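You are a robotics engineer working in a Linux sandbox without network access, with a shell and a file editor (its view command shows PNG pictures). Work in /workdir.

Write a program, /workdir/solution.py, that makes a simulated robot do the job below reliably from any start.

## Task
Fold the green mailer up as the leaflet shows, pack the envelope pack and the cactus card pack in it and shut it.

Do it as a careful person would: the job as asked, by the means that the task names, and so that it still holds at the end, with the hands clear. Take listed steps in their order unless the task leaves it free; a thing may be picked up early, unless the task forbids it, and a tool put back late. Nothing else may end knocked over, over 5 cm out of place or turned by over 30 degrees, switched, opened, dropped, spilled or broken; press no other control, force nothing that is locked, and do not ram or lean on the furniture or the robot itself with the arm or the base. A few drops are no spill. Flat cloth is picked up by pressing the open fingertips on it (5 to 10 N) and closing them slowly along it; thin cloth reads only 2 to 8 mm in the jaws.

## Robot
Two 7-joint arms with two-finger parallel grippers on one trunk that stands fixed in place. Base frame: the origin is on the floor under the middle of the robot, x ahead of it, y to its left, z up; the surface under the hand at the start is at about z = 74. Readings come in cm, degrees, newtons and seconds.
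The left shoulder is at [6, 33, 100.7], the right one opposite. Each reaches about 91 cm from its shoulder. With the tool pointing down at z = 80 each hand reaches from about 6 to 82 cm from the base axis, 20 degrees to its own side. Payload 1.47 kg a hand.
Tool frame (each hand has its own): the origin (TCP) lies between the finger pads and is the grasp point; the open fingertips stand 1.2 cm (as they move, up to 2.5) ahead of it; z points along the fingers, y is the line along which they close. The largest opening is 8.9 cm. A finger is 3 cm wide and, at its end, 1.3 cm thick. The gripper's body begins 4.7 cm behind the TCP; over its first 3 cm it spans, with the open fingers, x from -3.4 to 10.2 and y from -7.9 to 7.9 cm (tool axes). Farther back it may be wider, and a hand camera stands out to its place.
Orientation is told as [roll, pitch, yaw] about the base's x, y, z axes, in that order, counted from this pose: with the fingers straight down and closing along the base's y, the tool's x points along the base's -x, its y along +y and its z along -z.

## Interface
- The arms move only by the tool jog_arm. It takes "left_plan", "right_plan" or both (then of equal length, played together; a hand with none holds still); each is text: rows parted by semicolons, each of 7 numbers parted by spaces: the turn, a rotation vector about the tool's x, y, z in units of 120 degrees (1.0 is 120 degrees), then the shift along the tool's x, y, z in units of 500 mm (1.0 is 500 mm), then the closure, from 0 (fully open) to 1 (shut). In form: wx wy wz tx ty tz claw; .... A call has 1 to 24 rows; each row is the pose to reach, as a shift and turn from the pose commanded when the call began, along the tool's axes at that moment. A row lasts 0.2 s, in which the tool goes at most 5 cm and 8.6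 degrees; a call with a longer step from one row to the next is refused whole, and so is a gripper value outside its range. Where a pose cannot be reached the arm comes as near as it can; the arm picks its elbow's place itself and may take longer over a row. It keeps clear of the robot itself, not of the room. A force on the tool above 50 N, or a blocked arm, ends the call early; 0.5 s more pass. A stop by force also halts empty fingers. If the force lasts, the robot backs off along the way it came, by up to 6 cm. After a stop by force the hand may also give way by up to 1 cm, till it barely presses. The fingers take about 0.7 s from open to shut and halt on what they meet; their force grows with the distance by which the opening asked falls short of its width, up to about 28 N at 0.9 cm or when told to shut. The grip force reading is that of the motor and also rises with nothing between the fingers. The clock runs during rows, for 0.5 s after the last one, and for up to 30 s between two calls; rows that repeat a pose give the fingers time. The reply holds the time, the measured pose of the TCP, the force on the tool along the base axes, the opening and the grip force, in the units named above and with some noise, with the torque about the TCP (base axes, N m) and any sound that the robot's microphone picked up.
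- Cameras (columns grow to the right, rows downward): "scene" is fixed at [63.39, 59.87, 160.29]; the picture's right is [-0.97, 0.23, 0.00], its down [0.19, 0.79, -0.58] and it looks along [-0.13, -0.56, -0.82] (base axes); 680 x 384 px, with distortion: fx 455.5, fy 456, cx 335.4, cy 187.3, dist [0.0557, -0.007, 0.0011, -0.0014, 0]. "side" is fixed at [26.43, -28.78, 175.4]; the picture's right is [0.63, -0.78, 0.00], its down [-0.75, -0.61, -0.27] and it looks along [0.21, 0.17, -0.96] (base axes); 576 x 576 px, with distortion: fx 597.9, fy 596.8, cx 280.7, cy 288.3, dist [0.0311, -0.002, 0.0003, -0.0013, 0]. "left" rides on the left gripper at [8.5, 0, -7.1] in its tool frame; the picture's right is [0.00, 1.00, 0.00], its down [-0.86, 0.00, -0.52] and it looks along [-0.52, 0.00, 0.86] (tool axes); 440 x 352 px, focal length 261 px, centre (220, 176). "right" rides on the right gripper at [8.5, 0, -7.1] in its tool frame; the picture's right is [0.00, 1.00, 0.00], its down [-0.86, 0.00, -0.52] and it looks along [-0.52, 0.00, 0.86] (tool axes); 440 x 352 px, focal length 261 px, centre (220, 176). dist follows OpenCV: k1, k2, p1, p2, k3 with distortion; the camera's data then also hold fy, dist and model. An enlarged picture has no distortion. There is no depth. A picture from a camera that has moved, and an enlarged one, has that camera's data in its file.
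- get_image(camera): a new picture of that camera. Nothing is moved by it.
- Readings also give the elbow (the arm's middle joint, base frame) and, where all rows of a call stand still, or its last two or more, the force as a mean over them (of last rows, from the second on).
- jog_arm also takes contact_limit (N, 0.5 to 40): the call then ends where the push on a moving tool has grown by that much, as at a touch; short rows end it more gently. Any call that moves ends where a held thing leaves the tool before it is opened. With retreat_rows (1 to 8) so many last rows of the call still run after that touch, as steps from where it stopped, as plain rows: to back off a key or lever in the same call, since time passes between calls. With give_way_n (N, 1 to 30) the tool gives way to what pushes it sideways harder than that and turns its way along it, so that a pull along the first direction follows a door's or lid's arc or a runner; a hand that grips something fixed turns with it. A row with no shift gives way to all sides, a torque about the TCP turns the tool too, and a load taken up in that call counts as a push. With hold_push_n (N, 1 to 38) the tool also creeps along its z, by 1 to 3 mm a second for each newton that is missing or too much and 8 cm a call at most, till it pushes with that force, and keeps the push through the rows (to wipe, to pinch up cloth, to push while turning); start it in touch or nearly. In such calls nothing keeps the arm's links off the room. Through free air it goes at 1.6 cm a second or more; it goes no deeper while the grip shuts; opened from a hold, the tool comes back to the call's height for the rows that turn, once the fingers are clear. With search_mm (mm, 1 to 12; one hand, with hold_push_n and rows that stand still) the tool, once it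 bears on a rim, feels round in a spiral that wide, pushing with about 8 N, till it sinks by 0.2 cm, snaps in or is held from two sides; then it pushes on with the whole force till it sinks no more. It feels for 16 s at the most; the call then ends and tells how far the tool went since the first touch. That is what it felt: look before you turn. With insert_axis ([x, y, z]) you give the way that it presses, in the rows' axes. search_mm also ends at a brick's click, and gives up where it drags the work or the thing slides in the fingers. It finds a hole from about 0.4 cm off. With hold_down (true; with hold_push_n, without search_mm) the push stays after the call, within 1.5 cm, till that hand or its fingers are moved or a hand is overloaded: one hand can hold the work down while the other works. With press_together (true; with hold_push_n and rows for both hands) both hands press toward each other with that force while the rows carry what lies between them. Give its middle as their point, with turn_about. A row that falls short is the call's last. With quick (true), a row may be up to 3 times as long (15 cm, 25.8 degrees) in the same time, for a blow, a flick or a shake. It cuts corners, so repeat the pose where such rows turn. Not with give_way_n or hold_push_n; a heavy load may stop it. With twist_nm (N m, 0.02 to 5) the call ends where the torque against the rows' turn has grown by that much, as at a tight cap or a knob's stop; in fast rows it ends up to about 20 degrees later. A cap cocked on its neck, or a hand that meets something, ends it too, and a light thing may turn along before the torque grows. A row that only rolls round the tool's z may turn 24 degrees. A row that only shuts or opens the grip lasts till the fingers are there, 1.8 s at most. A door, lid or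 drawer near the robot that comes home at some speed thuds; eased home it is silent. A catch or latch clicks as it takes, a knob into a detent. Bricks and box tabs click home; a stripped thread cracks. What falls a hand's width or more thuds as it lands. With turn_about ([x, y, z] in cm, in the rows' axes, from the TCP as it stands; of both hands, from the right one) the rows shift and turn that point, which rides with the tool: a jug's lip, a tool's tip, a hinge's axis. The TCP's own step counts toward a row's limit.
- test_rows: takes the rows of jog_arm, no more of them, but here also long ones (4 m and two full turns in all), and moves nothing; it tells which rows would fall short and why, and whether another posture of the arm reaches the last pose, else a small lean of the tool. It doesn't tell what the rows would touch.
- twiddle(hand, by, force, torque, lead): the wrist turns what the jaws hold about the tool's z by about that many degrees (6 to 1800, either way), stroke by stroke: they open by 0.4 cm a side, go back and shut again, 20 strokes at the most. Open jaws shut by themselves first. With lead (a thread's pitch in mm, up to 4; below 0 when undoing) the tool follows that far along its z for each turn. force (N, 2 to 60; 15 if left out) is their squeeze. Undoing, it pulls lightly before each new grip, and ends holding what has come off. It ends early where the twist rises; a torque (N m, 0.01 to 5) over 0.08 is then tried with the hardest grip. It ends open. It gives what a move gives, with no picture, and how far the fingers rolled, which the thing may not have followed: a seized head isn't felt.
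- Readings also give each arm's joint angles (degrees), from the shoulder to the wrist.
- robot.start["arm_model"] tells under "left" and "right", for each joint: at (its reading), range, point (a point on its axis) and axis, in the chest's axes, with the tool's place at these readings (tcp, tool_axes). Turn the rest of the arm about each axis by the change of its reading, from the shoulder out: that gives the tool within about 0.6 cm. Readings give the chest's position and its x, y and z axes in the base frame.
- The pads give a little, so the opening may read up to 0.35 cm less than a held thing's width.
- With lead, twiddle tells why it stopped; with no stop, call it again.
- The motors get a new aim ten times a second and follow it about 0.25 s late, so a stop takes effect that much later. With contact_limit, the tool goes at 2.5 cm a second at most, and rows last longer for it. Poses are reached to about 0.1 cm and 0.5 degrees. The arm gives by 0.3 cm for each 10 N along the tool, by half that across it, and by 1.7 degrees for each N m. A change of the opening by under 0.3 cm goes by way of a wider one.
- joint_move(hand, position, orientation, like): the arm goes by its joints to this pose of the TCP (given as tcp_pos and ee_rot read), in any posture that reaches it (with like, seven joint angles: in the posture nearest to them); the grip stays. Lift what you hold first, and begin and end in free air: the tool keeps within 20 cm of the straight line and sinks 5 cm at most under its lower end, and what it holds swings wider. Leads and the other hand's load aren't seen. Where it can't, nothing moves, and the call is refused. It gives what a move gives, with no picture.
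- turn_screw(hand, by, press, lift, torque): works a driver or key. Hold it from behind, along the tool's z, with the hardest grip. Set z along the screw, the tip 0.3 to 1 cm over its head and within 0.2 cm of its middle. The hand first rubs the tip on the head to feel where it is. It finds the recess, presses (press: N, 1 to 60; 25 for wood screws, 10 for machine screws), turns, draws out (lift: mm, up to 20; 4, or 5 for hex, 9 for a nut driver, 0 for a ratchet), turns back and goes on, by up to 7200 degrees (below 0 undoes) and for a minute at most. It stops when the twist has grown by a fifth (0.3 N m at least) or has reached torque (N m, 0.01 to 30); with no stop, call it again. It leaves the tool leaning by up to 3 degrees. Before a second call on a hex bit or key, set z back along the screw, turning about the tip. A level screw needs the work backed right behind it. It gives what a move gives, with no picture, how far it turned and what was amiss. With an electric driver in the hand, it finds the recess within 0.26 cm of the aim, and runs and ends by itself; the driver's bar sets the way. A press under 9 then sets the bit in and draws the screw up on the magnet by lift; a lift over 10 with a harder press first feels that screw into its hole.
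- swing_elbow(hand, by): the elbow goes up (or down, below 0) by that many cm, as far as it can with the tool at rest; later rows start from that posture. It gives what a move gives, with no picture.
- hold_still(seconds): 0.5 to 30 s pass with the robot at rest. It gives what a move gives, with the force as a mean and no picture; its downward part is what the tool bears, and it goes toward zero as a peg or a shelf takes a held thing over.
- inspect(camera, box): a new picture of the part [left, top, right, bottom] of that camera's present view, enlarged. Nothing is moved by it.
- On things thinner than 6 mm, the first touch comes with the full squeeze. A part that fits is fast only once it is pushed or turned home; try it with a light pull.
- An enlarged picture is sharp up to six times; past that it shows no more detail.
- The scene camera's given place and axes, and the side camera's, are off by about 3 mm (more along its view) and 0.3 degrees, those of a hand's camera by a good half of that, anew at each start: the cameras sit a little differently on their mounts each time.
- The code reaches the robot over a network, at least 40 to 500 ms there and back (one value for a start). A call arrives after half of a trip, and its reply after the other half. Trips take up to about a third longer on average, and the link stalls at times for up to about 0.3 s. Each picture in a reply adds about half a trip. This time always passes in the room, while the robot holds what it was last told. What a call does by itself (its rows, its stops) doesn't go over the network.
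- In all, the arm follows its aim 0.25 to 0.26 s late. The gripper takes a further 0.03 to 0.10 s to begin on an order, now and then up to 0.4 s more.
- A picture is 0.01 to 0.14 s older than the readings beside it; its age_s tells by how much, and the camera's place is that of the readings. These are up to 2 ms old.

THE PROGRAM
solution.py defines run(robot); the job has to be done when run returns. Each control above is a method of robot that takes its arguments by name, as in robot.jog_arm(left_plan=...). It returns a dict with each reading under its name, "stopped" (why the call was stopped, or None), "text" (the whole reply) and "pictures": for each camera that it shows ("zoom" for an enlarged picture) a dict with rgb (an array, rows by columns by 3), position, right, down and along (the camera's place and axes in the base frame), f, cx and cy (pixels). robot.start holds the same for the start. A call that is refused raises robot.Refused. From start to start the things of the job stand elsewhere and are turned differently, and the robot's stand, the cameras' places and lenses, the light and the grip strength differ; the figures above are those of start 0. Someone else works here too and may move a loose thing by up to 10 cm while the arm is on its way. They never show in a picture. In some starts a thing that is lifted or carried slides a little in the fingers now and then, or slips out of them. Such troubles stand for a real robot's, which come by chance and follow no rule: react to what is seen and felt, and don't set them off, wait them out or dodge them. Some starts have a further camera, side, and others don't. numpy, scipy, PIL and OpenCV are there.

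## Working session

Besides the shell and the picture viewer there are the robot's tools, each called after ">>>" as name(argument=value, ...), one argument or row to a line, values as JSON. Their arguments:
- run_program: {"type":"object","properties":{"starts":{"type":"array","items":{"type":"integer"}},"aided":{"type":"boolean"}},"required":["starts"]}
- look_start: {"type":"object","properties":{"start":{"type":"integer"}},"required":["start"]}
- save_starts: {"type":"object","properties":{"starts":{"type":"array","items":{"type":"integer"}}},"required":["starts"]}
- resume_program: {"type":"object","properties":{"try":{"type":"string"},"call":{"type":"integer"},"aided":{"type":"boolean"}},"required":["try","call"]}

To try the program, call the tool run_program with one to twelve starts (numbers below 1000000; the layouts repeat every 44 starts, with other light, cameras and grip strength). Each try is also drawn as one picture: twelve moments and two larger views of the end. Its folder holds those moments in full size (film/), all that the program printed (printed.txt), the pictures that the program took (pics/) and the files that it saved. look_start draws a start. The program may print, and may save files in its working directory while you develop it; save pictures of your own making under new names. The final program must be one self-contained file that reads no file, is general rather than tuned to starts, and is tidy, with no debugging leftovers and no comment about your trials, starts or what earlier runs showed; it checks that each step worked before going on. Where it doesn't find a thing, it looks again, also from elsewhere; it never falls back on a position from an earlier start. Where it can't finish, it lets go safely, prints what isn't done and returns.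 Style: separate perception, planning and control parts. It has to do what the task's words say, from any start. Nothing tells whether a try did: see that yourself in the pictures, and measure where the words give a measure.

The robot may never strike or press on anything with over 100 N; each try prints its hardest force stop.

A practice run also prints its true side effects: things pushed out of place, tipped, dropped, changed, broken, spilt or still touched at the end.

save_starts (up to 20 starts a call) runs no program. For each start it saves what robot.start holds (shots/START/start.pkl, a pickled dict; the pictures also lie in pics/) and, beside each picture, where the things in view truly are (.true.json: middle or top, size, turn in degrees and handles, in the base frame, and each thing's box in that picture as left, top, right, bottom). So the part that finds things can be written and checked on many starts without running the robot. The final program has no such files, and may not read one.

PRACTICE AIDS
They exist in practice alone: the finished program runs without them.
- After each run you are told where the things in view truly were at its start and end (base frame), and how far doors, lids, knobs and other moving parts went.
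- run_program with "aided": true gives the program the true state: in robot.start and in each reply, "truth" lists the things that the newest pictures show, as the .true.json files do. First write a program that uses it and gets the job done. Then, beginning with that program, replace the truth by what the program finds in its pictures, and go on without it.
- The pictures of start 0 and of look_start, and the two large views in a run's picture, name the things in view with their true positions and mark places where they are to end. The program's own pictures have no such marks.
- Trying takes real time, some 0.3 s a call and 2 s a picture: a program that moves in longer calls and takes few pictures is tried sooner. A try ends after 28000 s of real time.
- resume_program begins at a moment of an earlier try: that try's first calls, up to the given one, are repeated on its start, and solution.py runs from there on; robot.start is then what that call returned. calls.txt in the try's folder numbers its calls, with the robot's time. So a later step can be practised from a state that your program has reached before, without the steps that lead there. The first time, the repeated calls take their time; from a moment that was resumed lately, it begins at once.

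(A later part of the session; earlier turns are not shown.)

```bash
cd /workdir; cat dev/f_plan.py
```

```text
# ---------------------------------------------------------------- planning

SHOULDERS = {"left": np.array([6.0, 33.0, 100.7]), "right": np.array([6.0, -33.0, 100.7])}
WRIST_BEHIND, WRIST_REACH, ROBOT_FRONT = 24.5, 66.0, 17.5
CAMERA_PLACE, CAMERA_TILT = np.array([8.5, 0.0, -7.1]), 31.3
FINGER = np.array([(x, y * half, -back) for x in (-1.5, 1.5) for y in (-1, 1)
                   for half, back in ((0.65, 0.0), (1.25, 0.9), (1.25, 2.5))])
WORLD = Frame(0, 0, 0)
BALANCE = np.array([0.0, 5.9, 0.0])
OFF_THE_LID, ARMS_APART = 12.0, 17.0


def other(hand):
    return HANDS[1 - HANDS.index(hand)]


def mirrored(side, bearing):
    """Bearings are given for the mailer's right side."""
    return bearing if side == "right" else 180 - bearing


def lean_and_bearing(axes):
    """Splits an orientation into its lean (a rotation vector) and the camera's bearing."""
    normal = np.cross(-Z, axes[:, 2])
    size = np.linalg.norm(normal)
    lean = normal * math.atan2(size, -axes[2, 2]) / max(size, 1e-9)
    return lean, bearing_of(Rotation.from_rotvec(-lean).apply(axes[:, 0]))


def wrist_place(hand, pose):
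    return pose.back(WRIST_BEHIND).pos - SHOULDERS[hand]


def reach(hand, pose):
    return np.linalg.norm(wrist_place(hand, pose))


def wrist_twist(hand, pose):
    """About what the last joint has to turn for this pose; it can't pass 175 degrees."""
    return wrap(lean_and_bearing(pose.axes)[1] - bearing_of(wrist_place(hand, pose)))


def lookout(x, y, height):
    """The pose from which a hand's camera looks straight down on that spot."""
    axes = WORLD.pose((0, 0, 0), 0, CAMERA_TILT, 180).axes
    return Pose(WORLD.world((x, y, height)) - axes @ CAMERA_PLACE, axes, FULL_OPENING)


def rest(hand, opening):
    return WORLD.pose((34, -SIGN[hand] * 38, 30), -SIGN[hand] * 60, opening=opening)


# Where things go on the table

def stand_front(stand):
    return stand.world([(-STAND_U, -STAND_V, 0), (0, -STAND_V, 0)])[:, 0].min()


def into_stand(stand, points):
    """How deep the deepest of the points reaches into the stand's foot, with some air around that."""
    local = np.abs(stand.local(points))
    return np.maximum(np.minimum(STAND_U + 1 - local[..., 0], STAND_V + 1 - local[..., 1]), 0).max(axis=-1)


def rim(angles):
    """Points along the edges of the panels, as far as they are near the table."""
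    points = np.vstack([np.linspace(face, np.roll(face, 1, axis=0), 3, endpoint=False).reshape(-1, 3)
                        for face in outlines(angles).values()])
    return points[(points[:, 2] < 4) & (np.linalg.norm(points[:, :2], axis=1) > 10)]


def wall_reach(box):
    """The longer of the reaches that the two arms need to raise the back wall."""
    return max(reach("left", under_the_tuck(box)[1]), reach("right", blank_hold(box, -4.2)))


def wall_station(table, stand):
    """For the front and back walls: the tuck flap overhangs the left edge, so a finger gets under it."""
    places = [Frame(max(table.front + x, ROBOT_FRONT + 22), table.left - 22.8 * cos(yaw) - 2 * sin(yaw), yaw)
              for x in (10, 8.5) for yaw in range(0, 21, 5)]
    return min(places, key=lambda place: into_stand(stand, place.world(rim({}))) + place.yaw / 20
               + max(0, wall_reach(place) - WRIST_REACH))


def at_station(box, station):
    """Whether the tuck flap lies within 2 cm of its place over the edge, and the rest of the blank about right."""
    flap = (2, TUCK_V, 0)
    return (abs(box.world(flap)[1] - station.world(flap)[1]) < 2 and abs(box.origin[0] - station.origin[0]) < 2.5
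            and abs(wrap(box.yaw - station.yaw)) < 8 and wall_reach(box) < max(70, wall_reach(station) + 1.5))


def box_station(table, stand):
    """For the rest: the front faces the robot, and either hand has one side."""
    return Frame(max(table.front + 9, min(50, stand_front(stand) - 13), 44), max(3, table.left - 49), -90)


def parking_spot(table, station, pack, neighbour):
    """A place for a pack to the right of the side flap's reach, with room for the fingers; None if it lies well."""
    edge, far = station.origin[1] - 29.5, min(table.front + 23, 65)
    if pack.origin[1] < edge + 1.5 and pack.origin[0] < far + 1:
        return None
    wanted = Frame(table.front + (6 if pack.origin[0] < neighbour.origin[0] else 19), edge, 0)
    spots = [Frame(x, y, 90) for x in np.arange(table.front + 6, far)
             for y in np.arange(edge, table.left - TABLE_WIDTH + 5, -1)]
    return min(spots or [wanted], key=lambda spot: spot.distance(wanted) + 5 * max(0, 12.5 - spot.distance(neighbour)))


def route(start, goal, angles, table, stand):
    """Frames along which the mailer slides to the goal, clear of the stand and the robot, and well on the table."""
    share = np.linspace(0, 1, 21)[:, None]
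    straight = (*start.origin[:2], start.yaw) + share * (*(goal.origin - start.origin)[:2], wrap(goal.yaw - start.yaw))
    points = np.vstack([(0, 0, 0), BALANCE, rim(angles)])

    def bent(bends):
        return straight + np.sin(np.pi * share) * (*bends[:2], 0) + np.sin(2 * np.pi * share) * (*bends[2:], 0)

    def score(bends):
        places = bent(bends)
        swept = np.array([Frame(*place).world(points) for place in places])
        trouble = (into_stand(stand, swept) + np.maximum(ROBOT_FRONT - swept[..., 0].min(axis=1), 0)
                   + 2 * np.maximum(7 - table.margin(swept[:, :2]).min(axis=1), 0))
        return -np.square(trouble).mean() - 0.02 * np.square(bends).sum() ** 0.5

    return [Frame(*place) for place in bent(climb(score, np.zeros(4), np.full(4, 3.0)))]


def next_slide(box, station, table, stand):
    """The frames of one slide to the station. The blank may lag in turning, so beside the stand it turns first."""
    frames = [frame for frame in route(box, station, {}, table, stand)
              if abs(wrap(frame.yaw - box.yaw)) < 62 and frame.distance(box) < 20]
    points = rim({})

    def partly(way, turn):
        return [box.shifted(way * (frame.origin - box.origin), turn * wrap(frame.yaw - box.yaw)) for frame in frames]

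    def bump(places):
        return max(into_stand(stand, place.world(points)) for place in places)

    for way in (1.0, 0.6, 0.3):
        if bump(partly(way, 0.3)) < max(1.0, bump(frames) + 0.3):
            break
    return partly(way, 1.0)


def stroke(frames, table, stand):
    """The way of the left hand's open fingertips that slide the flat blank through these frames.

    The card slips a little under them, so they go and turn further than it should. It turns
    with them only while it slides, so where the way is too short for the turn they stir as well.
    """
    start = frames[0]
    steps = np.array([(*(frame.origin - start.origin)[:2], wrap(frame.yaw - start.yaw)) for frame in frames])
    laps = max(0, math.ceil((abs(steps[-1, 2]) / 2 - start.distance(frames[-1]) - 2) / 12))
    share = np.linspace(0, 1, 9 + 8 * laps)
    steps = np.array([np.interp(share, np.linspace(0, 1, len(steps)), column) for column in steps.T]).T

    def poses(spot, camera):
        first = start.pose(spot, camera, opening=FULL_OPENING)
        return [Pose(first.pos + 1.15 * (start.shifted((x, y, 0), turn).world(spot) - start.world(spot))
                     + 2 * (direction(360 * laps * s) - X), rot(Z, 1.15 * turn) @ first.axes, FULL_OPENING)
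                for s, (x, y, turn) in zip(share, steps)]

    def trouble(path):
        return max(max(0, 6.5 - table.margin(pose.pos)) + max(0, abs(wrist_twist("left", pose)) - 135) / 5
                   + max(0, reach("left", pose) - WRIST_REACH + 2)
                   + max(0, 8 - np.max(np.abs(stand.local(pose.pos)[:2]) - (STAND_U, STAND_V))) for pose in path)

    spots = {17.5: 0.0 if abs(steps[-1, 2]) > 25 else 1.5, 9.0: 0.1, -8.5: 1.5}
    options = [(poses((0, v, CARD), camera), dislike) for v, dislike in spots.items() for camera in (BACK, FRONT)]
    return min(options, key=lambda option: trouble(option[0]) + option[1])[0]


# Getting the blank out from under the leaflet's board

def blank_points():
    """Points all over the flat blank, and how much room a fingertip has there to lean on it.

    It doesn't hold on the creases, nor on the base and the front wall, which give way under it.
    """
    points = []
    for name, (_, _, _, outline) in PANELS.items():
        face = np.array(outline, np.float32)
        for u in np.arange(face[:, 0].min(), face[:, 0].max() + 0.1, 0.4):
            for v in np.arange(face[:, 1].min(), face[:, 1].max() + 0.1, 0.4):
                room = cv2.pointPolygonTest(face, (float(u), float(v)), True)
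                if room > -0.1:
                    points.append((u, v, 0, -3 if name in ("base", "front") else room))
    return np.array(points)[:, :3], np.array(points)[:, 3]


BLANK_POINTS, BLANK_ROOM = blank_points()
Pinch = collections.namedtuple("Pinch", "middle way depth hold")


def find_pinch(box, stand, table):
    """How the blank gets out from between the stand's foot and its board, or None if it isn't in there.

    Gives the middle of the clamped stretch in the stand's frame, the way and
    the distance that the card has to go, and a spot in line where it can be held.
    """
    points = box.world(BLANK_POINTS)
    local = stand.local(points)
    under = local[(abs(local[:, 1] + STAND_V) < 0.3) & (abs(local[:, 0]) < STAND_U + 0.4)]
    if not len(under):
        return None
    middle = np.array([(under[:, 0].min() + under[:, 0].max()) / 2, -STAND_V, 0])
    options = []
    for slant in range(-10, 19, 4):
        way = direction(FRONT - slant)
        travel = (local[:, 1] + STAND_V) / -way[1]
        depth = max(0, travel[abs(local[:, 0] + travel * way[0]) < STAND_U + 0.4].max())
        along = (local - middle) @ way
        cost = (3 * abs((local - middle) @ np.cross(Z, way)) + 0.3 * along + abs(slant - 5) / 8
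                + 10 * np.maximum(hold_distance(stand.world(middle), stand.axes @ way) - along, 0)
                + 20 * np.maximum(2.0 - BLANK_ROOM, 0) + 20 * np.maximum(2.0 - table.margin(points), 0))
        options.append((depth + cost.min(), Pinch(middle, stand.axes @ way, depth, points[cost.argmin()])))
    return min(options, key=lambda option: option[0])[1]


def hold_distance(spot, way):
    """How far along that way the left hand has to be, if the right arm is to reach the spot beside it."""
    return max(21.0, ARMS_APART / max(0.4, sin(bearing_of(SHOULDERS["right"] - spot) - bearing_of(way))))


def push_room(stand, home, pinch):
    """How far the stand can be pushed off the blank before it passes its place."""
    return min((stand.world(pinch.middle) - home.world(pinch.middle)) @ pinch.way,
               (stand.origin - home.origin) @ pinch.way + 1)


def run_up(box, stand, home, table, pinch):
    """The shift by which to draw the blank, with the stand on it, to get room for that push."""
    way, room = home.axes @ direction(FRONT - 12), push_room(stand, home, pinch)
    for length in np.arange(np.clip(1.5 * pinch.depth + 4, 6, 12) - room, 0, -0.5):
        spot, goal = stand.world(pinch.middle) + length * way, box.shifted(length * way)
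        if (min(table.margin(spot + hold_distance(spot, way) * way), table.margin(pinch.hold + length * way) + 1) > 3
                and table.margin(goal.world(BALANCE)) > 6 and goal.world(rim({}))[:, 0].min() > ROBOT_FRONT):
            return length * way
    return np.zeros(3)


def drift(stand, home):
    """How far the stand is to the left of where pushes on its board's face can bring it home from."""
    aside, ahead, _ = stand.local(home.origin)
    return aside - 0.2 * max(ahead, 0)


def way_home(stand, home):
    """Where along its board a push takes the free stand home, and how that spot then moves."""
    aside, ahead, _ = stand.local(home.origin)
    slant = np.clip(aside / ahead, -0.35, 0.35)
    turn = math.radians(wrap(home.yaw - stand.yaw))
    along = np.clip((STAND_U ** 2 + STAND_V ** 2) * turn / ahead - STAND_V * slant, -17, 17)
    ahead = max(1.0, min(ahead + along * turn, 2 * ahead))
    return along, stand.axes @ (slant * ahead, ahead, 0)


def board_push(stand, along):
    """The right hand's shut fingers low on the board. The hand lies back to its shoulder, clear of the left arm."""
    return stand.pose((along, 2 * BOARD_SLOPE - STAND_V - 0.5, 2), BACK + 44, 55, FRONT + 44)


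def pinch_push(stand, home, pinch):
    """On the clamped stretch, and off its middle to the side that turns the stand straight."""
    return board_push(stand, max(pinch.middle[0] - 1.5 - np.clip(0.2 * wrap(stand.yaw - home.yaw), -3, 3), 0.6 - STAND_U))


def edge_push(stand):
    """The left hand's shut fingers with their flank on the board's left edge."""
    return stand.pose((-STAND_U - 1.1, 4 * BOARD_SLOPE - STAND_V + 1.5, 3.2), BACK - 10, 58, FRONT - 10)


# The front and back walls

def wall_push(box, side, along, out, up, lean):
    """A shut finger that comes from that side, with its leading edge `out` from the middle."""
    return box.pose(out * direction(side) + along * direction(side + 90) + up * Z, side, lean, side, at=(-1.5, 0))


def wall_arc(box, side, along, angles, radius=4.7):
    """The finger's way on the outside of the front or back wall as that turns through the angles."""
    return [wall_push(box, side, along, WALL_V + radius * cos(a) + CARD / 2 * sin(a),
                      CARD / 2 + radius * sin(a) - CARD / 2 * cos(a),
                      np.interp(a, (30, 70, 115, 141, 160), (25, 42, 24, 24, 20))) for a in angles]


def blank_hold(box, v):
    """The right hand's fingertips on the blank. The hand leans away from the rising lid."""
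    return box.pose((2, v, CARD), FRONT, 32, FRONT, 6.0, at=(1.5, 0))


def under_the_tuck(box):
    """Down beside the table's edge, under the overhanging tuck flap and up with it."""
    return [wall_push(box, BACK, -2, *spot) for spot in (
        (32, 4, 55), (32, -2.3, 55), (26.2, -2.3, 55), (26, 1.5, 58), (24, 9, 68), (20.5, 10.2, 72))]


def lid_arc(box, hinge, angles):
    """The finger's way under the lid as all of the blank beyond the front or the back wall's hinge turns up."""
    knots, radii, leans = (((21, 45, 70, 88), (28.2, 28, 27.8, 27.5), (72, 72, 58, 52)) if hinge < 0 else
                           ((32, 60, 100), (16, 16.25, 16.6), (64, 64, 50)))
    return [wall_push(box, BACK, -2, hinge + np.interp(a, knots, radii) * cos(a), np.interp(a, knots, radii) * sin(a),
                      np.interp(a, knots, leans)) for a in angles]


def wall_grip(box, side):
    """The open jaws across the front wall, near that side's end of it."""
    outward = mirrored(side, RIGHT)
    return box.pose((SIGN[side] * 4.3, -WALL_V, 3.0), outward, 26, outward, 1.5).opened(4)


def carry_grip(box):
    return box.pose((2, -WALL_V, 3.0), RIGHT, opening=1.5).opened(4)


# The ears and the side flaps

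def against(box, angles, panel, spot, camera, lean, towards, gap=0.0):
    """A shut finger whose flank lies on the outer face of a panel, at that spot of the flat blank."""
    turn, shift = folded(angles)[panel]
    outward = -turn[:, 2]
    axes = box.axes.T @ box.pose((0, 0, 0), camera, lean, towards).axes
    standoff = -(FINGER @ axes.T @ outward).min() + CARD / 2 + gap
    return box.pose(turn[:, :2] @ spot + shift + standoff * outward, camera, lean, towards)


def ear_push(box, angles, side, end, angle, gap=0.0):
    name = f"{side} {end} ear"
    if end == "front":
        spot, camera, lean, towards = (EAR_U + 3.4, -8.8), -30.0, 10.0, 10.0
    else:
        spot = (EAR_U + np.interp(angle, (0, 90), (4.2, 3.2)), 8.7)
        camera = towards = np.interp(angle, (0, 60, 150), (0, -25, -58))
        lean = np.interp(angle, (0, 60, 150), (44, 42, 30))
    return against(box, {**angles, name: angle}, name, (SIGN[side] * spot[0], spot[1]),
                   mirrored(side, camera), lean, mirrored(side, towards), gap)


def ear_grip(box, wall, ear):
    """The open jaws across the left back ear, with the back wall and the ear at those angles."""
    turn, shift = folded({"back": 90, "left back ear": ear})["left back ear"]
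    outward = 180 + ear
    upright = box.pose(turn[:, :2] @ (-EAR_U - 4.3, WALL_V + 2.6) + shift, outward + 180, 30, outward, 1.0)
    return upright.turned(box.world((0, WALL_V, 0)), box.axes[:, 0], wall - 90).opened(4)


def rocked(box, pose, side, angle, foot):
    """A pose carried along as the box is rocked onto that side."""
    return pose.turned(box.world((SIGN[side] * foot, 0, 0)), box.axes[:, 1], SIGN[side] * angle)


def flap_pose(box, side, out, up, lean, opening, finger="outer"):
    """The jaws across a side flap; the place is that of the tip of the "inner" or the "outer" finger."""
    sign = SIGN[side]
    axes = rot(box.axes[:, 1], sign * lean) @ box.pose((0, 0, 0), BACK, 17, FRONT).axes
    edge = sign * (opening / 2 if finger == "outer" else -opening / 2 - 0.65)
    return Pose(box.world((sign * out, -2.0, up)) - axes @ (0, edge, tip_ahead(opening)), axes, opening)


def at_flap(box, side, along, above, rock, wall, finger, opening=4.2):
    """A flap pose counted from the flap's foot, with the box rocked away and the outer wall raised."""
    angle = rock + wall
    return flap_pose(box, side, SIDE_U * (2 * cos(rock) - 1) + along * cos(angle) - above * sin(angle),
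                     2 * SIDE_U * sin(rock) + along * sin(angle) + above * cos(angle), 58, opening, finger)


def roll_way(box, side):
    """The jaws' way with a raised flap between them: up to the ears, and around them into the box."""
    return ([at_flap(box, side, along, -0.1, 0, wall, "outer", opening)
             for along, wall, opening in ((5, 52, 4.2), (4.7, 65, 4.2), (4.3, 78, 4.4), (3.9, 88, 4.6))]
            + [flap_pose(box, side, 9.3, *stage) for stage in ((4.2, 30, 4.0), (3.6, 10, 3.6), (2.6, 0, 2.4))])


def roll_pinch(box, side, up, opening):
    """The jaws over a rolled side wall, with their tips at that height."""
    return flap_pose(box, side, 9.15, up, 0, max(opening, 0.6)).opened(opening)


# The packs and the lid

def pack_grip(frame, pack, lean, lift=0.0):
    """The jaws across a pack's width, with the camera on the side to which the frame's x axis points."""
    return frame.pose((0, 0, 0.65 + lift), 0, lean, 0, pack.size[1])


def easiest_grip(frame, pack, leans):
    """The way round (as a frame) and the lean in which the right hand takes a pack best."""
    def strain(option):
        grip = pack_grip(option[0], pack, option[1]).back(5)
        return (max(0, abs(wrist_twist("right", grip) - 15) - 115) / 4 + max(0, reach("right", grip) - WRIST_REACH + 2)
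                + abs(wrap(option[0].yaw - 110)) / 200)

    return min(((frame.shifted(0, turn), lean) for lean in leans for turn in (0, 180)), key=strain)


def pack_place(box):
    """In the middle of the mailer, clear of the lid's wings and the tuck flap."""
    return Frame(*box.world((0, 0.3, 0))[:2], box.yaw + FRONT)


def lies_well(box, frame, pack):
    corners = box.local(frame.world([(x * pack.size[0] / 2, y * pack.size[1] / 2, 0) for x in (-1, 1) for y in (-1, 1)]))
    return abs(corners[:, 0]).max() < 6 and corners[:, 1].min() > 0.6 - WALL_V


def lid_pose(box, side, wall, slope, out, up, inward, opening, finger=0):
    """The jaws from that side across the lid, which stands at `slope` on the back wall.

    The place is counted from the middle of the lid's hinge: outward, up the lid, and
    off its inner face. It is that of the middle (0) or of the finger behind the lid (1).
    """
    turn, outward = rot(X, slope - 90), mirrored(side, RIGHT)
    hinge = np.array((0, WALL_V + WALL_H * cos(wall), CARD / 2 + WALL_H * sin(wall)))
    point = hinge + turn @ (SIGN[side] * out, finger * opening / 2 - inward, up)
    axes = box.axes @ turn @ box.axes.T @ box.pose((0, 0, 0), outward, 65, outward).axes
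    return Pose(box.world(point) - axes[:, 2] * tip_ahead(opening), axes, opening)
```

```bash
cd /workdir; cat dev/f_ctl.py dev/f_dbg.py; cat dev/cal.py
```

```text
# ---------------------------------------------------------------- control

ROW_TIME, ROWS_PER_CALL, TOP_SPEED = 0.2, 24, 24.5


class Failed(Exception):
    """A step didn't work."""


def blend(a, b, share):
    turn = Rotation.from_matrix(a.axes.T @ b.axes).as_rotvec()
    return Pose(a.pos + share * (b.pos - a.pos), a.axes @ Rotation.from_rotvec(share * turn).as_matrix(),
                a.opening + share * (b.opening - a.opening))


class Arms:
    """Plays lists of poses on the two arms and keeps track of what they were last told."""

    def __init__(self, robot):
        self.robot, self.reading = robot, robot.start
        self.aim = {hand: self.measured(hand) for hand in HANDS}
        self.fixes = dict.fromkeys(HANDS, 0)
        self.heard = ""

    def measured(self, hand):
        axes = Rotation.from_euler("xyz", self.reading[hand + "_ee_rot"], degrees=True).as_matrix() @ TOOL_DOWN
        return Pose(self.reading[hand + "_tcp_pos"], axes, min(FULL_OPENING, self.reading[hand + "_grip_width"]))

    def force(self, hand):
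        return np.array(self.reading.get(hand + "_mean force", self.reading[hand + "_ft_force"]), float)

    def wait(self, seconds):
        self.reading = self.robot.hold_still(seconds=seconds)

    def move(self, paths, speed=20.0, spin=40.0, carrying=False, **options):
        """Takes each hand through its poses (cm/s, degrees/s). Returns why it stopped early, or None."""
        rows = self._rows(paths, speed * ROW_TIME, spin * ROW_TIME)
        self.heard = ""
        while rows:
            count = 1
            while count < min(len(rows), ROWS_PER_CALL) and self._in_range(rows[count]):
                count += 1
            stop = self._call(rows[:count], options)
            if stop and "left the tool" in stop and not carrying:
                # Fingertips that only pressed on the card count as holding it.
                done = re.search(r"row (\d+)", stop)
                left = rows[min(count, int(done.group(1))) - 1 if done else count - 1:]
                rows = self._rows({hand: [row[hand] for row in left] for hand in paths},
                                  speed * ROW_TIME, spin * ROW_TIME)
            elif stop:
                return stop
            else:
                rows = rows[count:]
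        return None

    def both(self, paths, **options):
        """Moves the hands where nothing should stop them."""
        stop = self.move(paths, **options)
        if stop:
            raise Failed(f"the {' or '.join(paths)} arm was stopped: {stop}")

    def go(self, hand, *poses, **options):
        self.both({hand: poses}, **options)

    def grip(self, hand, opening):
        """Opens or shuts the jaws where they are, and tells their width then."""
        self.go(hand, self.aim[hand].opened(opening))
        return self.measured(hand).opening

    def let_go(self, hand, opening=4.0, distance=7.0):
        self.grip(hand, opening)
        self.go(hand, self.aim[hand].back(distance))

    def touch(self, hand, goal, limit=3.0, speed=1.2):
        """Creeps toward the goal; tells whether something was met on the way."""
        return bool(self.move({hand: [goal]}, speed=speed, contact_limit=limit))

    def press(self, hand, newtons, depth=1.8):
        """Lowers the fingertips on what is under them and leans on it. Returns the pose of first touch."""
        if not self.touch(hand, self.aim[hand].moved(-Z * depth)):
            raise Failed(f"the {hand} hand found nothing to press on")
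        touched = self.measured(hand)
        self.lean(hand, newtons)
        return touched

    def lean(self, hand, newtons):
        for _ in range(6):
            missing = newtons - self.force(hand)[2]
            if abs(missing) < min(2.5, 0.25 * newtons):
                break
            self.go(hand, *[self.aim[hand].moved(-Z * 0.026 * missing)] * 3, speed=1.2)

    def travel(self, hand, goal, height, carrying=False):
        """A short way: up to that height, over to the goal and down to it."""
        self._rise(hand, height, carrying)
        self.go(hand, *self._swing(hand, goal.moved(Z * max(0.0, height - goal.pos[2]))), goal,
                speed=TOP_SPEED, spin=42.5, carrying=carrying)

    def fly(self, hand, goal, height=106.0):
        """A long way, high over all things. It ends with the elbow up, whatever the posture was before."""
        self._rise(hand, height)
        for level in (height, height - 5, height - 10):
            above = goal.moved(Z * max(0.0, level - goal.pos[2])).opened(self.aim[hand].opening)
            sign = SIGN[hand]
            posture = [sign * bearing_of(wrist_place(hand, above)), 10, 0, 120, 0, 55, -sign * wrist_twist(hand, above)]
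            angles = Rotation.from_matrix(above.axes @ TOOL_DOWN).as_euler("xyz", degrees=True)
            try:
                self.reading = self.robot.joint_move(hand=hand, position=above.pos.tolist(),
                                                     orientation=angles.tolist(), like=posture)
            except self.robot.Refused:
                continue
            if self.reading["stopped"]:
                self._lose_aims()
                raise Failed(f"the {hand} arm was stopped: {self.reading['stopped']}")
            self.aim[hand] = above
            return self.go(hand, goal, speed=TOP_SPEED)
        return self.travel(hand, goal, height - 10)

    def park(self, hand):
        goal = rest(hand, self.aim[hand].opening)
        if np.linalg.norm(goal.pos - self.aim[hand].pos) > 3:
            self.fly(hand, goal)

    def _rise(self, hand, height, carrying=False):
        start = self.aim[hand]
        if start.pos[2] < height - 0.5:
            stop = self.move({hand: [start.moved(Z * (height - start.pos[2]))]},
                             speed=10 if carrying else TOP_SPEED, carrying=carrying)
            if stop and stop != "out of reach":
                raise Failed(f"the {hand} arm was stopped: {stop}")

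    def _swing(self, hand, goal):
        """Poses on the straight way to the goal, turned the way round that the wrist allows."""
        start = self.aim[hand]
        (lean0, bearing), (lean1, _) = lean_and_bearing(start.axes), lean_and_bearing(goal.axes)
        joint, twist = -SIGN[hand] * self.reading[hand + "_joint angles"][6], wrist_twist(hand, start)
        if np.linalg.norm(lean0) < 0.7:
            twist = joint + wrap(twist - joint)
        turn = (wrist_twist(hand, goal) - twist
                + wrap(bearing_of(wrist_place(hand, goal)) - bearing_of(wrist_place(hand, start))))
        count = max(1, math.ceil(max(np.linalg.norm(goal.pos - start.pos) / 4.8,
                                     math.hypot(turn, math.degrees(np.linalg.norm(lean1 - lean0))) / 7.8)))
        return [Pose(start.pos + s * (goal.pos - start.pos),
                     Rotation.from_rotvec(lean0 + s * (lean1 - lean0)).as_matrix()
                     @ rot(Z, bearing + s * turn + 180) @ TOOL_DOWN,
                     start.opening + s * (goal.opening - start.opening)) for s in np.arange(1, count + 1) / count]

    def _rows(self, paths, step, turn):
        rows, last = [], {hand: self.aim[hand] for hand in paths}
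        for goals in zip(*paths.values()):
            goal = dict(zip(paths, goals))
            count = max(1, *(math.ceil(max(np.linalg.norm(goal[h].pos - last[h].pos) / step,
                                           turn_between(goal[h].axes, last[h].axes) / turn) - 1e-3) for h in paths))
            rows += [{h: blend(last[h], goal[h], (i + 1) / count) for h in paths} for i in range(count)]
            last = goal
        return rows

    def _in_range(self, row):
        return all(np.linalg.norm(pose.pos - self.aim[hand].pos) < 49
                   and turn_between(pose.axes, self.aim[hand].axes) < 118 for hand, pose in row.items())

    def _row_text(self, hand, pose):
        start = self.aim[hand]
        turn = Rotation.from_matrix(start.axes.T @ pose.axes).as_rotvec(degrees=True) / 120
        shift = start.axes.T @ (pose.pos - start.pos) / 50
        closure = min(1.0, max(0.0, 1 - pose.opening / FULL_OPENING))
        return " ".join(f"{value:.5f}" for value in (*turn, *shift, closure))

    def _lose_aims(self, hands=HANDS):
        for hand in hands:
            self.aim[hand], self.fixes[hand] = self.measured(hand).opened(self.aim[hand].opening), 0

    def _call(self, rows, options):
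        plans = {hand + "_plan": "; ".join(self._row_text(hand, row[hand]) for row in rows) for hand in rows[0]}
        self.reading = self.robot.jog_arm(**plans, **options)
        self.heard += self.reading["text"]
        self.aim.update(rows[-1])
        stop = self.reading["stopped"]
        if stop or "hold_push_n" in options or "give_way_n" in options:
            self._lose_aims(HANDS if stop else rows[-1])
            return stop
        for hand, goal in rows[-1].items():
            now = self.measured(hand).opened(goal.opening)
            if (f"{hand} hand out of reach" in self.reading["text"]
                    and (np.linalg.norm(now.pos - goal.pos) > 1.5 or turn_between(now.axes, goal.axes) > 4)):
                self._lose_aims([hand])
                stop = "out of reach"
            elif np.linalg.norm(self.force(hand)) < 2 and self.fixes[hand] < 6:
                # After a stop the commanded pose is known only roughly; free moves pin it down again.
                self.fixes[hand] += 1
                self.aim[hand] = blend(goal, now, 1 / self.fixes[hand])
        return stop


# ======== development layer (never in the final program)
import builtins, pickle, base64, sys, traceback, time
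np.set_printoptions(precision=1, suppress=True, linewidth=250)
LOG, TRUTH, SEEN, G = [], {}, {}, {'calls': 0, 't': 0}
OPT = dict(first=0, last=99, state=None, moves=True, hook=None, tmax=2500)
NAMES = {'back wall': 'back', 'front wall': 'front', 'tuck flap': 'tuck', 'lid': 'lid'}
for _s in HANDS: NAMES.update({f'{_s} back ear': f'{_s} back ear', f'{_s} front ear': f'{_s} front ear', f'{_s} outer wall': f'{_s} outer', f'{_s} wall top': f'{_s} top', f'{_s} inner wall': f'{_s} inner', f'{_s} lid wing': f'{_s} wing'})
def print(*a): LOG.append(' '.join(map(str, a)))
def short(n): return ''.join(w[0] for w in n.split()) if ' ' in n else n[:4]
def changes():
    out = ''
    for n, t in TRUTH.items():
        if 'now' in t:
            if abs(t['now'] - SEEN.get(n, 0)) > 2.5: SEEN[n] = t['now']; out += ' %s=%.0f' % (short(n), t['now'])
        elif 'yaw' in t and 'centre' in t:
            p = np.r_[t['centre'], t['yaw'] / 5, t.get('tilt', 0) / 5]
            if n not in SEEN or np.abs(p - SEEN[n]).max() > .45: SEEN[n] = p; out += ' %s(%.1f,%.1f,%.1f|%.0f%s)' % (short(n).upper(), *t['centre'], t['yaw'], '/%d' % t['tilt'] if t.get('tilt') else '')
    return out
def true_box():
    m = TRUTH.get('green mailer')
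    return m and Frame(*m['centre'][:2], m['yaw'])
def note(text):
    return ' | '.join(l[:110] for l in text.split('\n') if not l.startswith(('t:', 'left_', 'right_', 'chest')) and 'joints allow' not in l and 'stops so far' not in l and l.strip())
class Spy:
    def __init__(s, r): s.__dict__['r'] = r
    def __getattr__(s, k):
        f = getattr(s.r, k)
        if k in ('start', 'Refused'): return f
        def g(**kw):
            G['calls'] += 1
            if G['t'] > OPT['tmax']: raise TimeoutError('dev time limit')
            try: r = f(**kw)
            except s.r.Refused as e: print('  REFUSED', k, str(e)[:200]); raise
            TRUTH.update({t['name'].replace('green mailer ', ''): t for t in r.get('truth', [])}); G['t'] = r.get('t', G['t'])
            if k in ('jog_arm', 'joint_move', 'hold_still'):
                fr = sys._getframe(1); chain = []
                while fr: chain.append((fr.f_code.co_name, fr.f_lineno, type(fr.f_locals.get('self')).__name__)); fr = fr.f_back
                names = [c[0] for c in chain]; top = next((c for c in chain if c[2] in ('Job', 'Scene')), chain[0])
                ch, nt = changes(), note(r['text']); B = true_box() or G['job'].scene.box or WORLD
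                nt = '' if 'changed by as much' in nt and 'hear' not in nt else nt
                quiet = any(n in names for n in ('fly', 'travel', 'lean', 'park'))
                if ch or nt or not quiet:
                    o = '%d %.0fs %s:%d' % (G['calls'], r['t'], top[0][:9], top[1])
                    for h in HANDS:
                        F = np.array(r.get(h + '_mean force', r[h + '_ft_force']))
                        if h + '_plan' in kw or kw.get('hand') == h or np.linalg.norm(F) > 2.5:
                            ax = Rotation.from_euler('xyz', r[h + '_ee_rot'], degrees=True).as_matrix() @ TOOL_DOWN; w = min(8.9, r[h + '_grip_width'])
                            o += ' %s(%.1f,%.1f,%.1f)w%.1f' % (h[0].upper(), *B.local(Pose(r[h + '_tcp_pos'], ax, w).tip()), w)
                            if top[0] == 'latch': o += 'g%.0f' % r[h + '_grasp_force']
                            if np.linalg.norm(F) > 2: o += 'F(%.0f,%.0f,%.0f)' % tuple(B.axes.T @ F)
                            if nt and 'hear' not in nt: o += 'q' + ','.join('%.0f' % q for q in r[h + '_joint angles'])
                    print(o + ch, nt)
            return r
        return g
def err(F, n, m=360):
    t = TRUTH.get(n)
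    return 'none' if F is None else '(%.1f,%.1f|%.0f)' % (*F.origin[:2], F.yaw) if not t else 'err(%.2f,%.2f|%.1f)' % (*(F.origin[:2] - t['centre'][:2]), (F.yaw - t['yaw'] + m / 2) % m - m / 2)
_fit = fit_mailer
def fit_mailer(views, guess, angles, unsure, spread):
    B, a, q = _fit(views, guess, angles, unsure, spread); T = {NAMES[n]: t['now'] for n, t in TRUTH.items() if n in NAMES}
    print('  * fit call %d v%d s%.0f %s q%.3f' % (G['calls'], len(views), spread, err(B, 'green mailer'), q), *['%s %.0f/%.0f' % (short(n), a[n], T.get(n, -99)) for n in unsure], changes())
    return B, a, q
_fp = find_pack
def find_pack(view, pack, *a, **k):
    F = _fp(view, pack, *a, **k); print('  * pack', short(pack.name), err(F, pack.name, 180), changes()); return F
_fs = find_stand
def find_stand(*a):
    F = _fs(*a); print('  * stand', err(F, 'mailer leaflet'), F and '%.1f,%.1f|%.0f' % (*F.origin[:2], F.yaw)); return F
_hm = has_moved
def has_moved(view, box, angles):
    faces = [box.world(face) for face in outlines(angles).values()]
    print('  * confirm call %d' % G['calls'], Silhouette(view, view.green(), np.vstack(faces), 4).misfit(faces), err(box, 'green mailer'))
    pickle.dump((view.position, view.axes, view.focal, view.centre, view.green().astype(np.float16), plain(box), angles), open('confirm%d.pkl' % G['calls'], 'wb'))
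    return _hm(view, box, angles)
_pi = find_pinch
def find_pinch(*a):
    p = _pi(*a)
    if p: print('  * pinch t=%.0f way %.0f depth %.1f middle %.1f hold' % (G['t'], bearing_of(p.way), p.depth, p.middle[0] + 21), a[0].local(p.hold)[:2], 'dist %.0f' % np.linalg.norm(p.hold - a[1].world(p.middle)))
    return p
def plain(v):
    return ('F', *map(float, v.origin[:2]), float(v.yaw)) if isinstance(v, Frame) else ('P', v.pos.tolist(), v.axes.tolist(), float(v.opening)) if isinstance(v, Pose) else ('T', *map(float, v)) if isinstance(v, Table) \
        else ('D', [(k.name if isinstance(k, Pack) else k, plain(x)) for k, x in v.items()]) if isinstance(v, dict) else ('L', [getattr(p, 'name', p) for p in v]) if isinstance(v, list) else ('A', v.tolist()) if isinstance(v, np.ndarray) else ('V', float(v) if isinstance(v, np.floating) else v)
def unplain(v):
    k = v[0]; P = {p.name: p for p in PACKS}
    return Frame(*v[1:]) if k == 'F' else Pose(v[1], np.array(v[2]), v[3]) if k == 'P' else Table(*v[1:]) if k == 'T' else {P.get(n, n): unplain(x) for n, x in v[1]} if k == 'D' else [P.get(n, n) for n in v[1]] if k == 'L' else np.array(v[1], np.float32) if k == 'A' else v[1]
_steps = Job.steps
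def steps(job):
    G['job'] = job; out = []
    if OPT['state']:
        st = OPT['state']; G['calls'] += st['call']
        for k, v in st['scene'].items(): setattr(job.scene, k, unplain(v))
        job.arms.aim = unplain(st['aim']); job.arms.fixes = dict.fromkeys(HANDS, 6)
    def wrap_step(i, name, f):
        def g():
            print('#### %d %s call %d t=%.0f' % (i, name, G['calls'], G['t']))
            if not G.get(i):
                G[i] = 1; open('state%d.txt' % i, 'w').write(repr(dict(call=G['calls'], aim=plain(job.arms.aim), scene={k: plain(v) for k, v in vars(job.scene).items() if k not in ('robot', 'arms')})))
            try: return f()
            except Exception as e:
                print('!!!! ' + ' < '.join('%s:%d' % (f.name, f.lineno) for f in traceback.extract_tb(e.__traceback__)[:0:-1]), repr(e)[:300]); raise
            finally: open('log.txt', 'w').write('\n'.join(LOG) + '\n')
        return g
    S = list(_steps(job)) + [('end', lambda: OPT['hook'] and OPT['hook'](job), None)]
    return [(n, wrap_step(i, n, f), h) for i, (n, f, h) in enumerate(S) if OPT['first'] <= i <= OPT['last']] + ([('end', wrap_step(OPT['last'] + 1, 'end', S[-1][1]), None)] if OPT['last'] < len(S) - 1 else [])
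Job.steps = steps
_run = run
def run(robot):
    if OPT['state'] and 'left_tcp_pos' not in robot.start: robot.start = robot.hold_still(seconds=.5); G['calls'] += 1
    try: _run(Spy(robot))
    except Exception as e: print('CRASH ' + ' < '.join('%s:%d' % (f.name, f.lineno) for f in traceback.extract_tb(e.__traceback__)[::-1]), repr(e)[:300])
    finally: open('log.txt', 'w').write('\n'.join(LOG) + '\n'); builtins.print(LOG[-1][-200:])
import pickle,glob
exec(''.join(open(f'/workdir/dev/f_{n}.py').read() for n in ('geo','see','plan')))
np.set_printoptions(precision=2,suppress=True,linewidth=200)
for f in sorted(glob.glob('/workdir/runs/048_start[68]/confirm*.pkl')+glob.glob('/workdir/runs/048_start10/confirm*.pkl'),key=lambda f:(f.split('/')[-2],int(re.findall(r'\d+',f)[-1]))):
    pos,axes,foc,cen,green,b,ang=pickle.load(open(f,'rb'))
    v=View.__new__(View); v.position,v.axes,v.focal,v.centre=pos,axes,foc,cen; g=green.astype(np.float32); B=Frame(*b[1:])
    def r(box):
        faces=[box.world(x) for x in outlines(ang).values()]; a,c=Silhouette(v,g,np.vstack(faces),4).misfit(faces); return a,c
    a,c=r(B); o='%s %s a%.0f r%.3f'%(f.split('/')[-2][4:],f.split('/')[-1][7:-4],a,c/a)
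    for d in (1,2,4,8):
        q=[(lambda t:t[1]/(t[0]+1))(r(B.shifted(d*direction(k)))) for k in range(0,360,45)]; o+=' | %d: %.2f %.2f'%(d,min(q),np.median(q))
    print(o)
```

```bash
cd /workdir; echo "OPT['tmax']=2000" > dev/extra.py; grep -n "def roll" -A42 dev/old_job_048.py | sed -n 1,110p; ls runs | tail -20; cat start0/*.txt 2>/dev/null | head -20; ls start0 start0/pics
```

```text
359:    def roll_right_wall(self):
360-        """The left hand sets the back wall upright by its ear, or the other ear would block the roll."""
361-        arms, scene = self.arms, self.scene
362-        wall, ear = scene.angles["back"], 74
363-        arms.park("left")
364-        self.take_wall("right", wall_grip(scene.box, "right"))
365-        self.take_wall("left", ear_grip(scene.box, wall, ear))
366-        arms.go("left", *[ear_grip(scene.box, angle, ear).opened(0) for angle in ((wall + 87) / 2, 87)], speed=4)
367-        arms.press("left", 9)
368-        arms.let_go("right")
369-        scene.angles["back"] = 87
370-        self.roll("right", 9.9)
371-
372:    def roll_left_wall(self):
373-        self.scene.locate({"back": 4, "lid": 4}, ["left"])
374-        self.roll("left", SIDE_U)
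375-        self.arms.let_go("left", 3, 8)
376-        self.scene.locate({"back": 4, "lid": 4})
377-
378:    def roll(self, side, foot):
379-        """Rocks the box so that the open jaws get around the flap, and rolls that over the ears till it locks."""
380-        arms, box, holder = self.arms, self.scene.box, other(side)
381-        hold = arms.aim[holder]
382-        arms.fly(side, at_flap(box, side, 15.5, -1.5, 25, 0, "inner"))
383-        arms.go(holder, *[rocked(box, hold, holder, angle, foot) for angle in (8, 16, 25)], speed=5, spin=20)
384-        arms.go(side, *[at_flap(box, side, along, above, 25, 0, "inner") for along, above in (
385-            (10.3, -1.5), (10, 0.8), (8.4, 3), (6.4, 3.85), (4.6, 3.85))], speed=8)
386-        stages = ((25, 10), (16, 24), (8, 38), (0, 52))
387-        arms.both({holder: [rocked(box, hold, holder, rock, foot) for rock, _ in stages],
388-                   side: [at_flap(box, side, 5, 0, rock, wall, "outer") for rock, wall in stages]}, speed=6, spin=20)
389-        arms.go(side, *[at_flap(box, side, along, -0.1, 0, wall, "outer", opening) for along, wall, opening in (
390-            (4.7, 65, 4.2), (4.3, 78, 4.4), (3.9, 88, 4.6))], speed=6)
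391-        for up, lean, opening in ((4.2, 30, 4.0), (3.6, 10, 3.6), (2.6, 0, 2.4)):
392-            arms.go(side, flap_pose(box, side, 9.3, up, lean, opening), speed=6, spin=30)
393-            if np.linalg.norm(arms.force(side)) > 8:
394-                raise Failed(f"the {side} wall's roll is blocked")
395-        arms.go(side, roll_pinch(box, side, 2.6, 1.4), speed=2)
396-        arms.let_go(holder, 3)
397-        self.latch(side)
398-        self.scene.angles.update({side + " outer": 90, side + " top": 87, side + " inner": 93,
399-                                  side + " back ear": 90, side + " front ear": 90})
400-
401-    def latch(self, side):
402-        """Strokes down the rolled wall with lightly shut jaws till its tabs click into the base."""
403-        arms, box = self.arms, self.scene.box
404-        for squeeze in (0.25, 0.25, 0.15, 0.15):
405-            arms.go(side, roll_pinch(box, side, 4.0, 1.0), speed=3)
406-            arms.grip(side, squeeze)
407-            arms.go(side, *[roll_pinch(box, side, 1.9, squeeze)] * 8, speed=1)
408-            clicked = "click" in arms.heard
409-            arms.grip(side, 1.0)
410-            if clicked:
411-                arms.go(side, roll_pinch(box, side, 2.2, 1.0), speed=2)
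412-                return arms.grip(side, 0)
413-        raise Failed(f"the {side} wall's tabs didn't click")
414-
415-    # The packs and the lid
416-
417-    def pack(self):
418-        for pack in PACKS[len(self.scene.packed):]:
419-            self.arms.park("left")
420-            self.stow(pack)
049_start14
049_start16
049_start3
049_start4
050_start12
050_start14
050_start16
050_start3
051_start12
051_start14
051_start3
052_start14
053_start14
054_start12
054_start14
054_start3
054_start5
055_start8
056_start8
057_start8
start0:
pics

start0/pics:
000_left.json
000_left.png
000_right.json
000_right.png
000_scene.json
000_scene.png
000_side.json
000_side.png
```

```bash
cd /workdir; sed -n '/#### 6/,/#### 9/p' runs/048_start10/log.txt | cut -c1-220 | head -120
```

```text
#### 6 folding the ears in call 171 t=304
  * confirm call 176 [490.    3.8] err(0.21,-0.08|-0.0)
177 313s take_wall:1259 L(-4.4,-5.5,3.1)w4.0 
178 314s take_wall:1260 L(-4.4,-5.8,3.0)w0.2 
182 321s fold_ears:1277 R(13.0,9.3,2.4)w0.0 
183 325s fold_ears:1278 R(7.0,3.7,3.4)w0.0 rbe=141 bw=70 
184 327s fold_ears:1279 R(15.3,0.5,9.8)w0.0 rbe=73 
187 331s fold_ears:1277 R(10.4,-9.9,2.9)w0.0 
188 334s fold_ears:1278 R(6.7,-3.0,3.0)w0.0 rfe=150 
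189 336s fold_ears:1279 R(12.7,-2.7,11.0)w0.0 rfe=77 
190 337s fold_ears:1281 L(-4.3,-5.9,3.0)w4.0 
191 338s fold_ears:1281 L(-7.2,-5.8,9.4)w4.0 
  * fit call 199 v2 s2 err(0.02,-0.08|-0.1) q0.005 back 70/69 lid -9/-7 rbe 80/73 rfe 77/77 
  * confirm call 204 [448.2   3. ] err(0.02,-0.08|-0.1)
205 357s take_wall:1259 R(4.5,-5.9,3.1)w4.0 
206 358s take_wall:1260 R(4.5,-6.0,3.0)w0.2 
210 363s fold_ears:1277 L(-12.7,10.0,1.9)w0.0 
211 367s fold_ears:1278 L(-6.6,4.2,3.4)w0.0 lbe=146 bw=66 
212 369s fold_ears:1279 L(-15.1,1.0,9.8)w0.0 lbe=75 
215 373s fold_ears:1277 L(-10.4,-10.0,3.0)w0.0 
216 376s fold_ears:1278 L(-6.4,-3.0,3.1)w0.0 lfe=150 
217 378s fold_ears:1279 L(-12.3,-2.6,10.8)w0.0 lfe=77 
218 379s fold_ears:1281 R(4.5,-5.9,3.0)w4.0 
219 381s fold_ears:1281 R(7.5,-5.9,9.4)w4.0 
  * fit call 227 v2 s2 err(0.04,0.03|-0.1) q0.003 back 65/65 lid -7/-7 lbe 75/75 lfe 75/77 
#### 7 rolling the right wall call 227 t=392
  * confirm call 232 [450.2   4. ] err(0.04,0.03|-0.1)
233 401s take_wall:1259 R(4.3,-5.8,3.2)w3.9 
234 402s take_wall:1260 R(4.3,-5.9,3.1)w0.2 
  * confirm call 238 [395.5   0.3] err(0.04,0.03|-0.1)
239 408s take_wall:1259 L(-10.0,3.2,4.2)w3.9 
240 410s take_wall:1260 L(-10.0,3.2,4.1)w0.2 
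241 411s roll_righ:1294 L(-10.0,1.9,3.0)w0.2F(1,-2,1) bw=86 
242 412s roll_righ:1295 L(-10.0,1.9,3.0)w0.2 
247 418s roll_righ:1296 L(-10.0,2.0,3.0)w0.2F(-1,-4,9) R(4.3,-6.0,3.2)w4.0 
248 419s roll_righ:1296 L(-9.9,1.8,3.0)w0.2F(-0,-3,9) R(7.4,-6.5,9.6)w4.0 GM(50.6,2.8,74.1|-90) 
252 427s roll:1311 L(-10.3,1.7,2.5)w0.2F(-0,2,6) GM(50.6,3.5,77.8|-90/24) low=24 fw=86 
253 430s roll:1312 L(-10.4,1.9,2.4)w0.2F(-3,0,8) R(12.3,-1.8,11.0)w4.3F(4,1,3) rwt=108 row=22 
254 433s roll:1315 L(-10.2,2.1,3.1)w0.3F(-4,1,8) R(11.6,-1.9,5.4)w4.3F(5,-2,-2) GM(50.4,2.9,74.8|-91/4) riw=8 row=27 low=10 
255 434s roll:1317 L(-9.8,1.8,3.0)w0.2F(-1,-2,10) R(8.4,-1.4,5.7)w4.4 GM(50.3,3.1,74.1|-92) riw=2 rwt=64 row=87 rbe=89 rfe=89 
256 436s roll:1320 L(-9.8,1.6,3.0)w0.2F(-1,-2,9) R(7.8,-1.3,5.3)w4.1F(-1,1,2) riw=17 rwt=76 row=90 rfe=98 
257 438s roll:1320 L(-9.8,1.7,3.0)w0.2F(-1,-1,8) R(7.8,-1.6,4.0)w3.6 riw=45 rwt=87 rfe=89 
258 439s roll:1320 L(-9.9,1.6,3.0)w0.2F(-0,-0,8) R(8.2,-1.8,2.7)w2.5 riw=58 rwt=100 
259 440s roll:1323 L(-9.9,1.7,3.0)w0.2F(-1,-0,9) R(8.3,-1.9,2.7)w1.7F(-3,2,-0) riw=66 
260 441s roll:1324 L(-10.0,1.9,3.0)w3.0 R(8.4,-1.8,2.6)w1.7F(-1,1,3) 
261 442s roll:1324 L(-11.0,-1.2,8.5)w3.0 R(8.4,-2.0,2.6)w1.7F(0,-1,6) 
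262 444s latch:1333 R(8.4,-1.8,4.0)w2.3 riw=98 rwt=76 
263 445s latch:1334 R(8.9,-2.0,4.0)w0.6 riw=107 rwt=73 
264 449s latch:1335 R(8.9,-1.6,2.9)w0.6F(1,-4,21) riw=90 rwt=91 heard: click, click
265 451s latch:1337 R(8.9,-1.6,2.9)w0.9 
266 452s latch:1339 R(8.9,-2.0,2.2)w0.9 
267 453s latch:1340 R(8.8,-2.0,2.2)w0.6 
#### 8 rolling the left wall call 267 t=453
  * fit call 271 v1 s2 err(-0.11,-0.17|-0.1) q0.008 back 83/84 lid -6/-7 
274 464s roll:1311 R(8.9,-2.0,2.1)w0.6 GM(50.4,2.3,77.9|-90/25) 
275 467s roll:1312 L(-12.1,-2.0,10.7)w4.2 lbe=82 low=45 lfe=82 
276 469s roll:1315 L(-11.0,-2.1,5.7)w4.2 R(8.8,-2.1,2.2)w0.6 GM(50.4,3.0,74.1|-90) lbe=90 low=90 lfe=90 
277 471s roll:1317 L(-8.3,-1.9,5.8)w4.6 R(8.9,-2.1,2.1)w0.6F(2,-1,4) lbe=103 liw=11 lwt=48 lfe=105 
278 473s roll:1320 L(-7.6,-2.1,5.3)w4.0 R(9.0,-2.1,2.1)w0.6F(2,-0,5) lbe=90 lwt=86 lfe=90 
279 474s roll:1320 L(-7.5,-2.1,4.1)w3.7 R(8.8,-2.0,2.1)w0.6F(0,1,3) liw=31 lwt=95 
280 475s roll:1320 L(-8.0,-2.1,2.7)w2.5 R(8.8,-2.1,2.2)w0.6F(1,1,4) liw=59 
281 476s roll:1323 L(-8.3,-2.0,2.7)w1.5F(-2,-0,1) R(8.9,-2.1,2.2)w0.6F(2,0,4) liw=75 lwt=91 
282 478s roll:1324 R(8.6,-1.9,2.0)w3.0 liw=91 lwt=78 
283 479s roll:1324 R(8.6,-3.9,8.9)w3.0 
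284 480s latch:1333 L(-8.6,-1.9,4.0)w1.1 GM(50.3,3.0,74.9|-90/6) liw=96 
285 481s latch:1334 L(-8.9,-1.9,4.0)w0.6 liw=107 lwt=74 
286 485s latch:1335 L(-9.0,-2.0,2.7)w0.6F(-1,-5,17) GM(50.7,2.7,74.1|-90) liw=91 lwt=89 heard: click, click
287 487s latch:1337 L(-9.0,-2.0,2.6)w1.0 
288 488s latch:1339 L(-8.9,-2.3,2.2)w1.0 
289 489s latch:1340 L(-8.8,-2.4,2.2)w0.6 
290 490s roll_left:1303 L(-8.9,-2.4,2.2)w3.0 
291 491s roll_left:1303 L(-8.8,-4.6,9.8)w3.0 
  * fit call 299 v2 s2 err(-0.38,0.05|-0.1) q0.007 back 82/85 lid -4/-7 
#### 9 packing call 299 t=503
```

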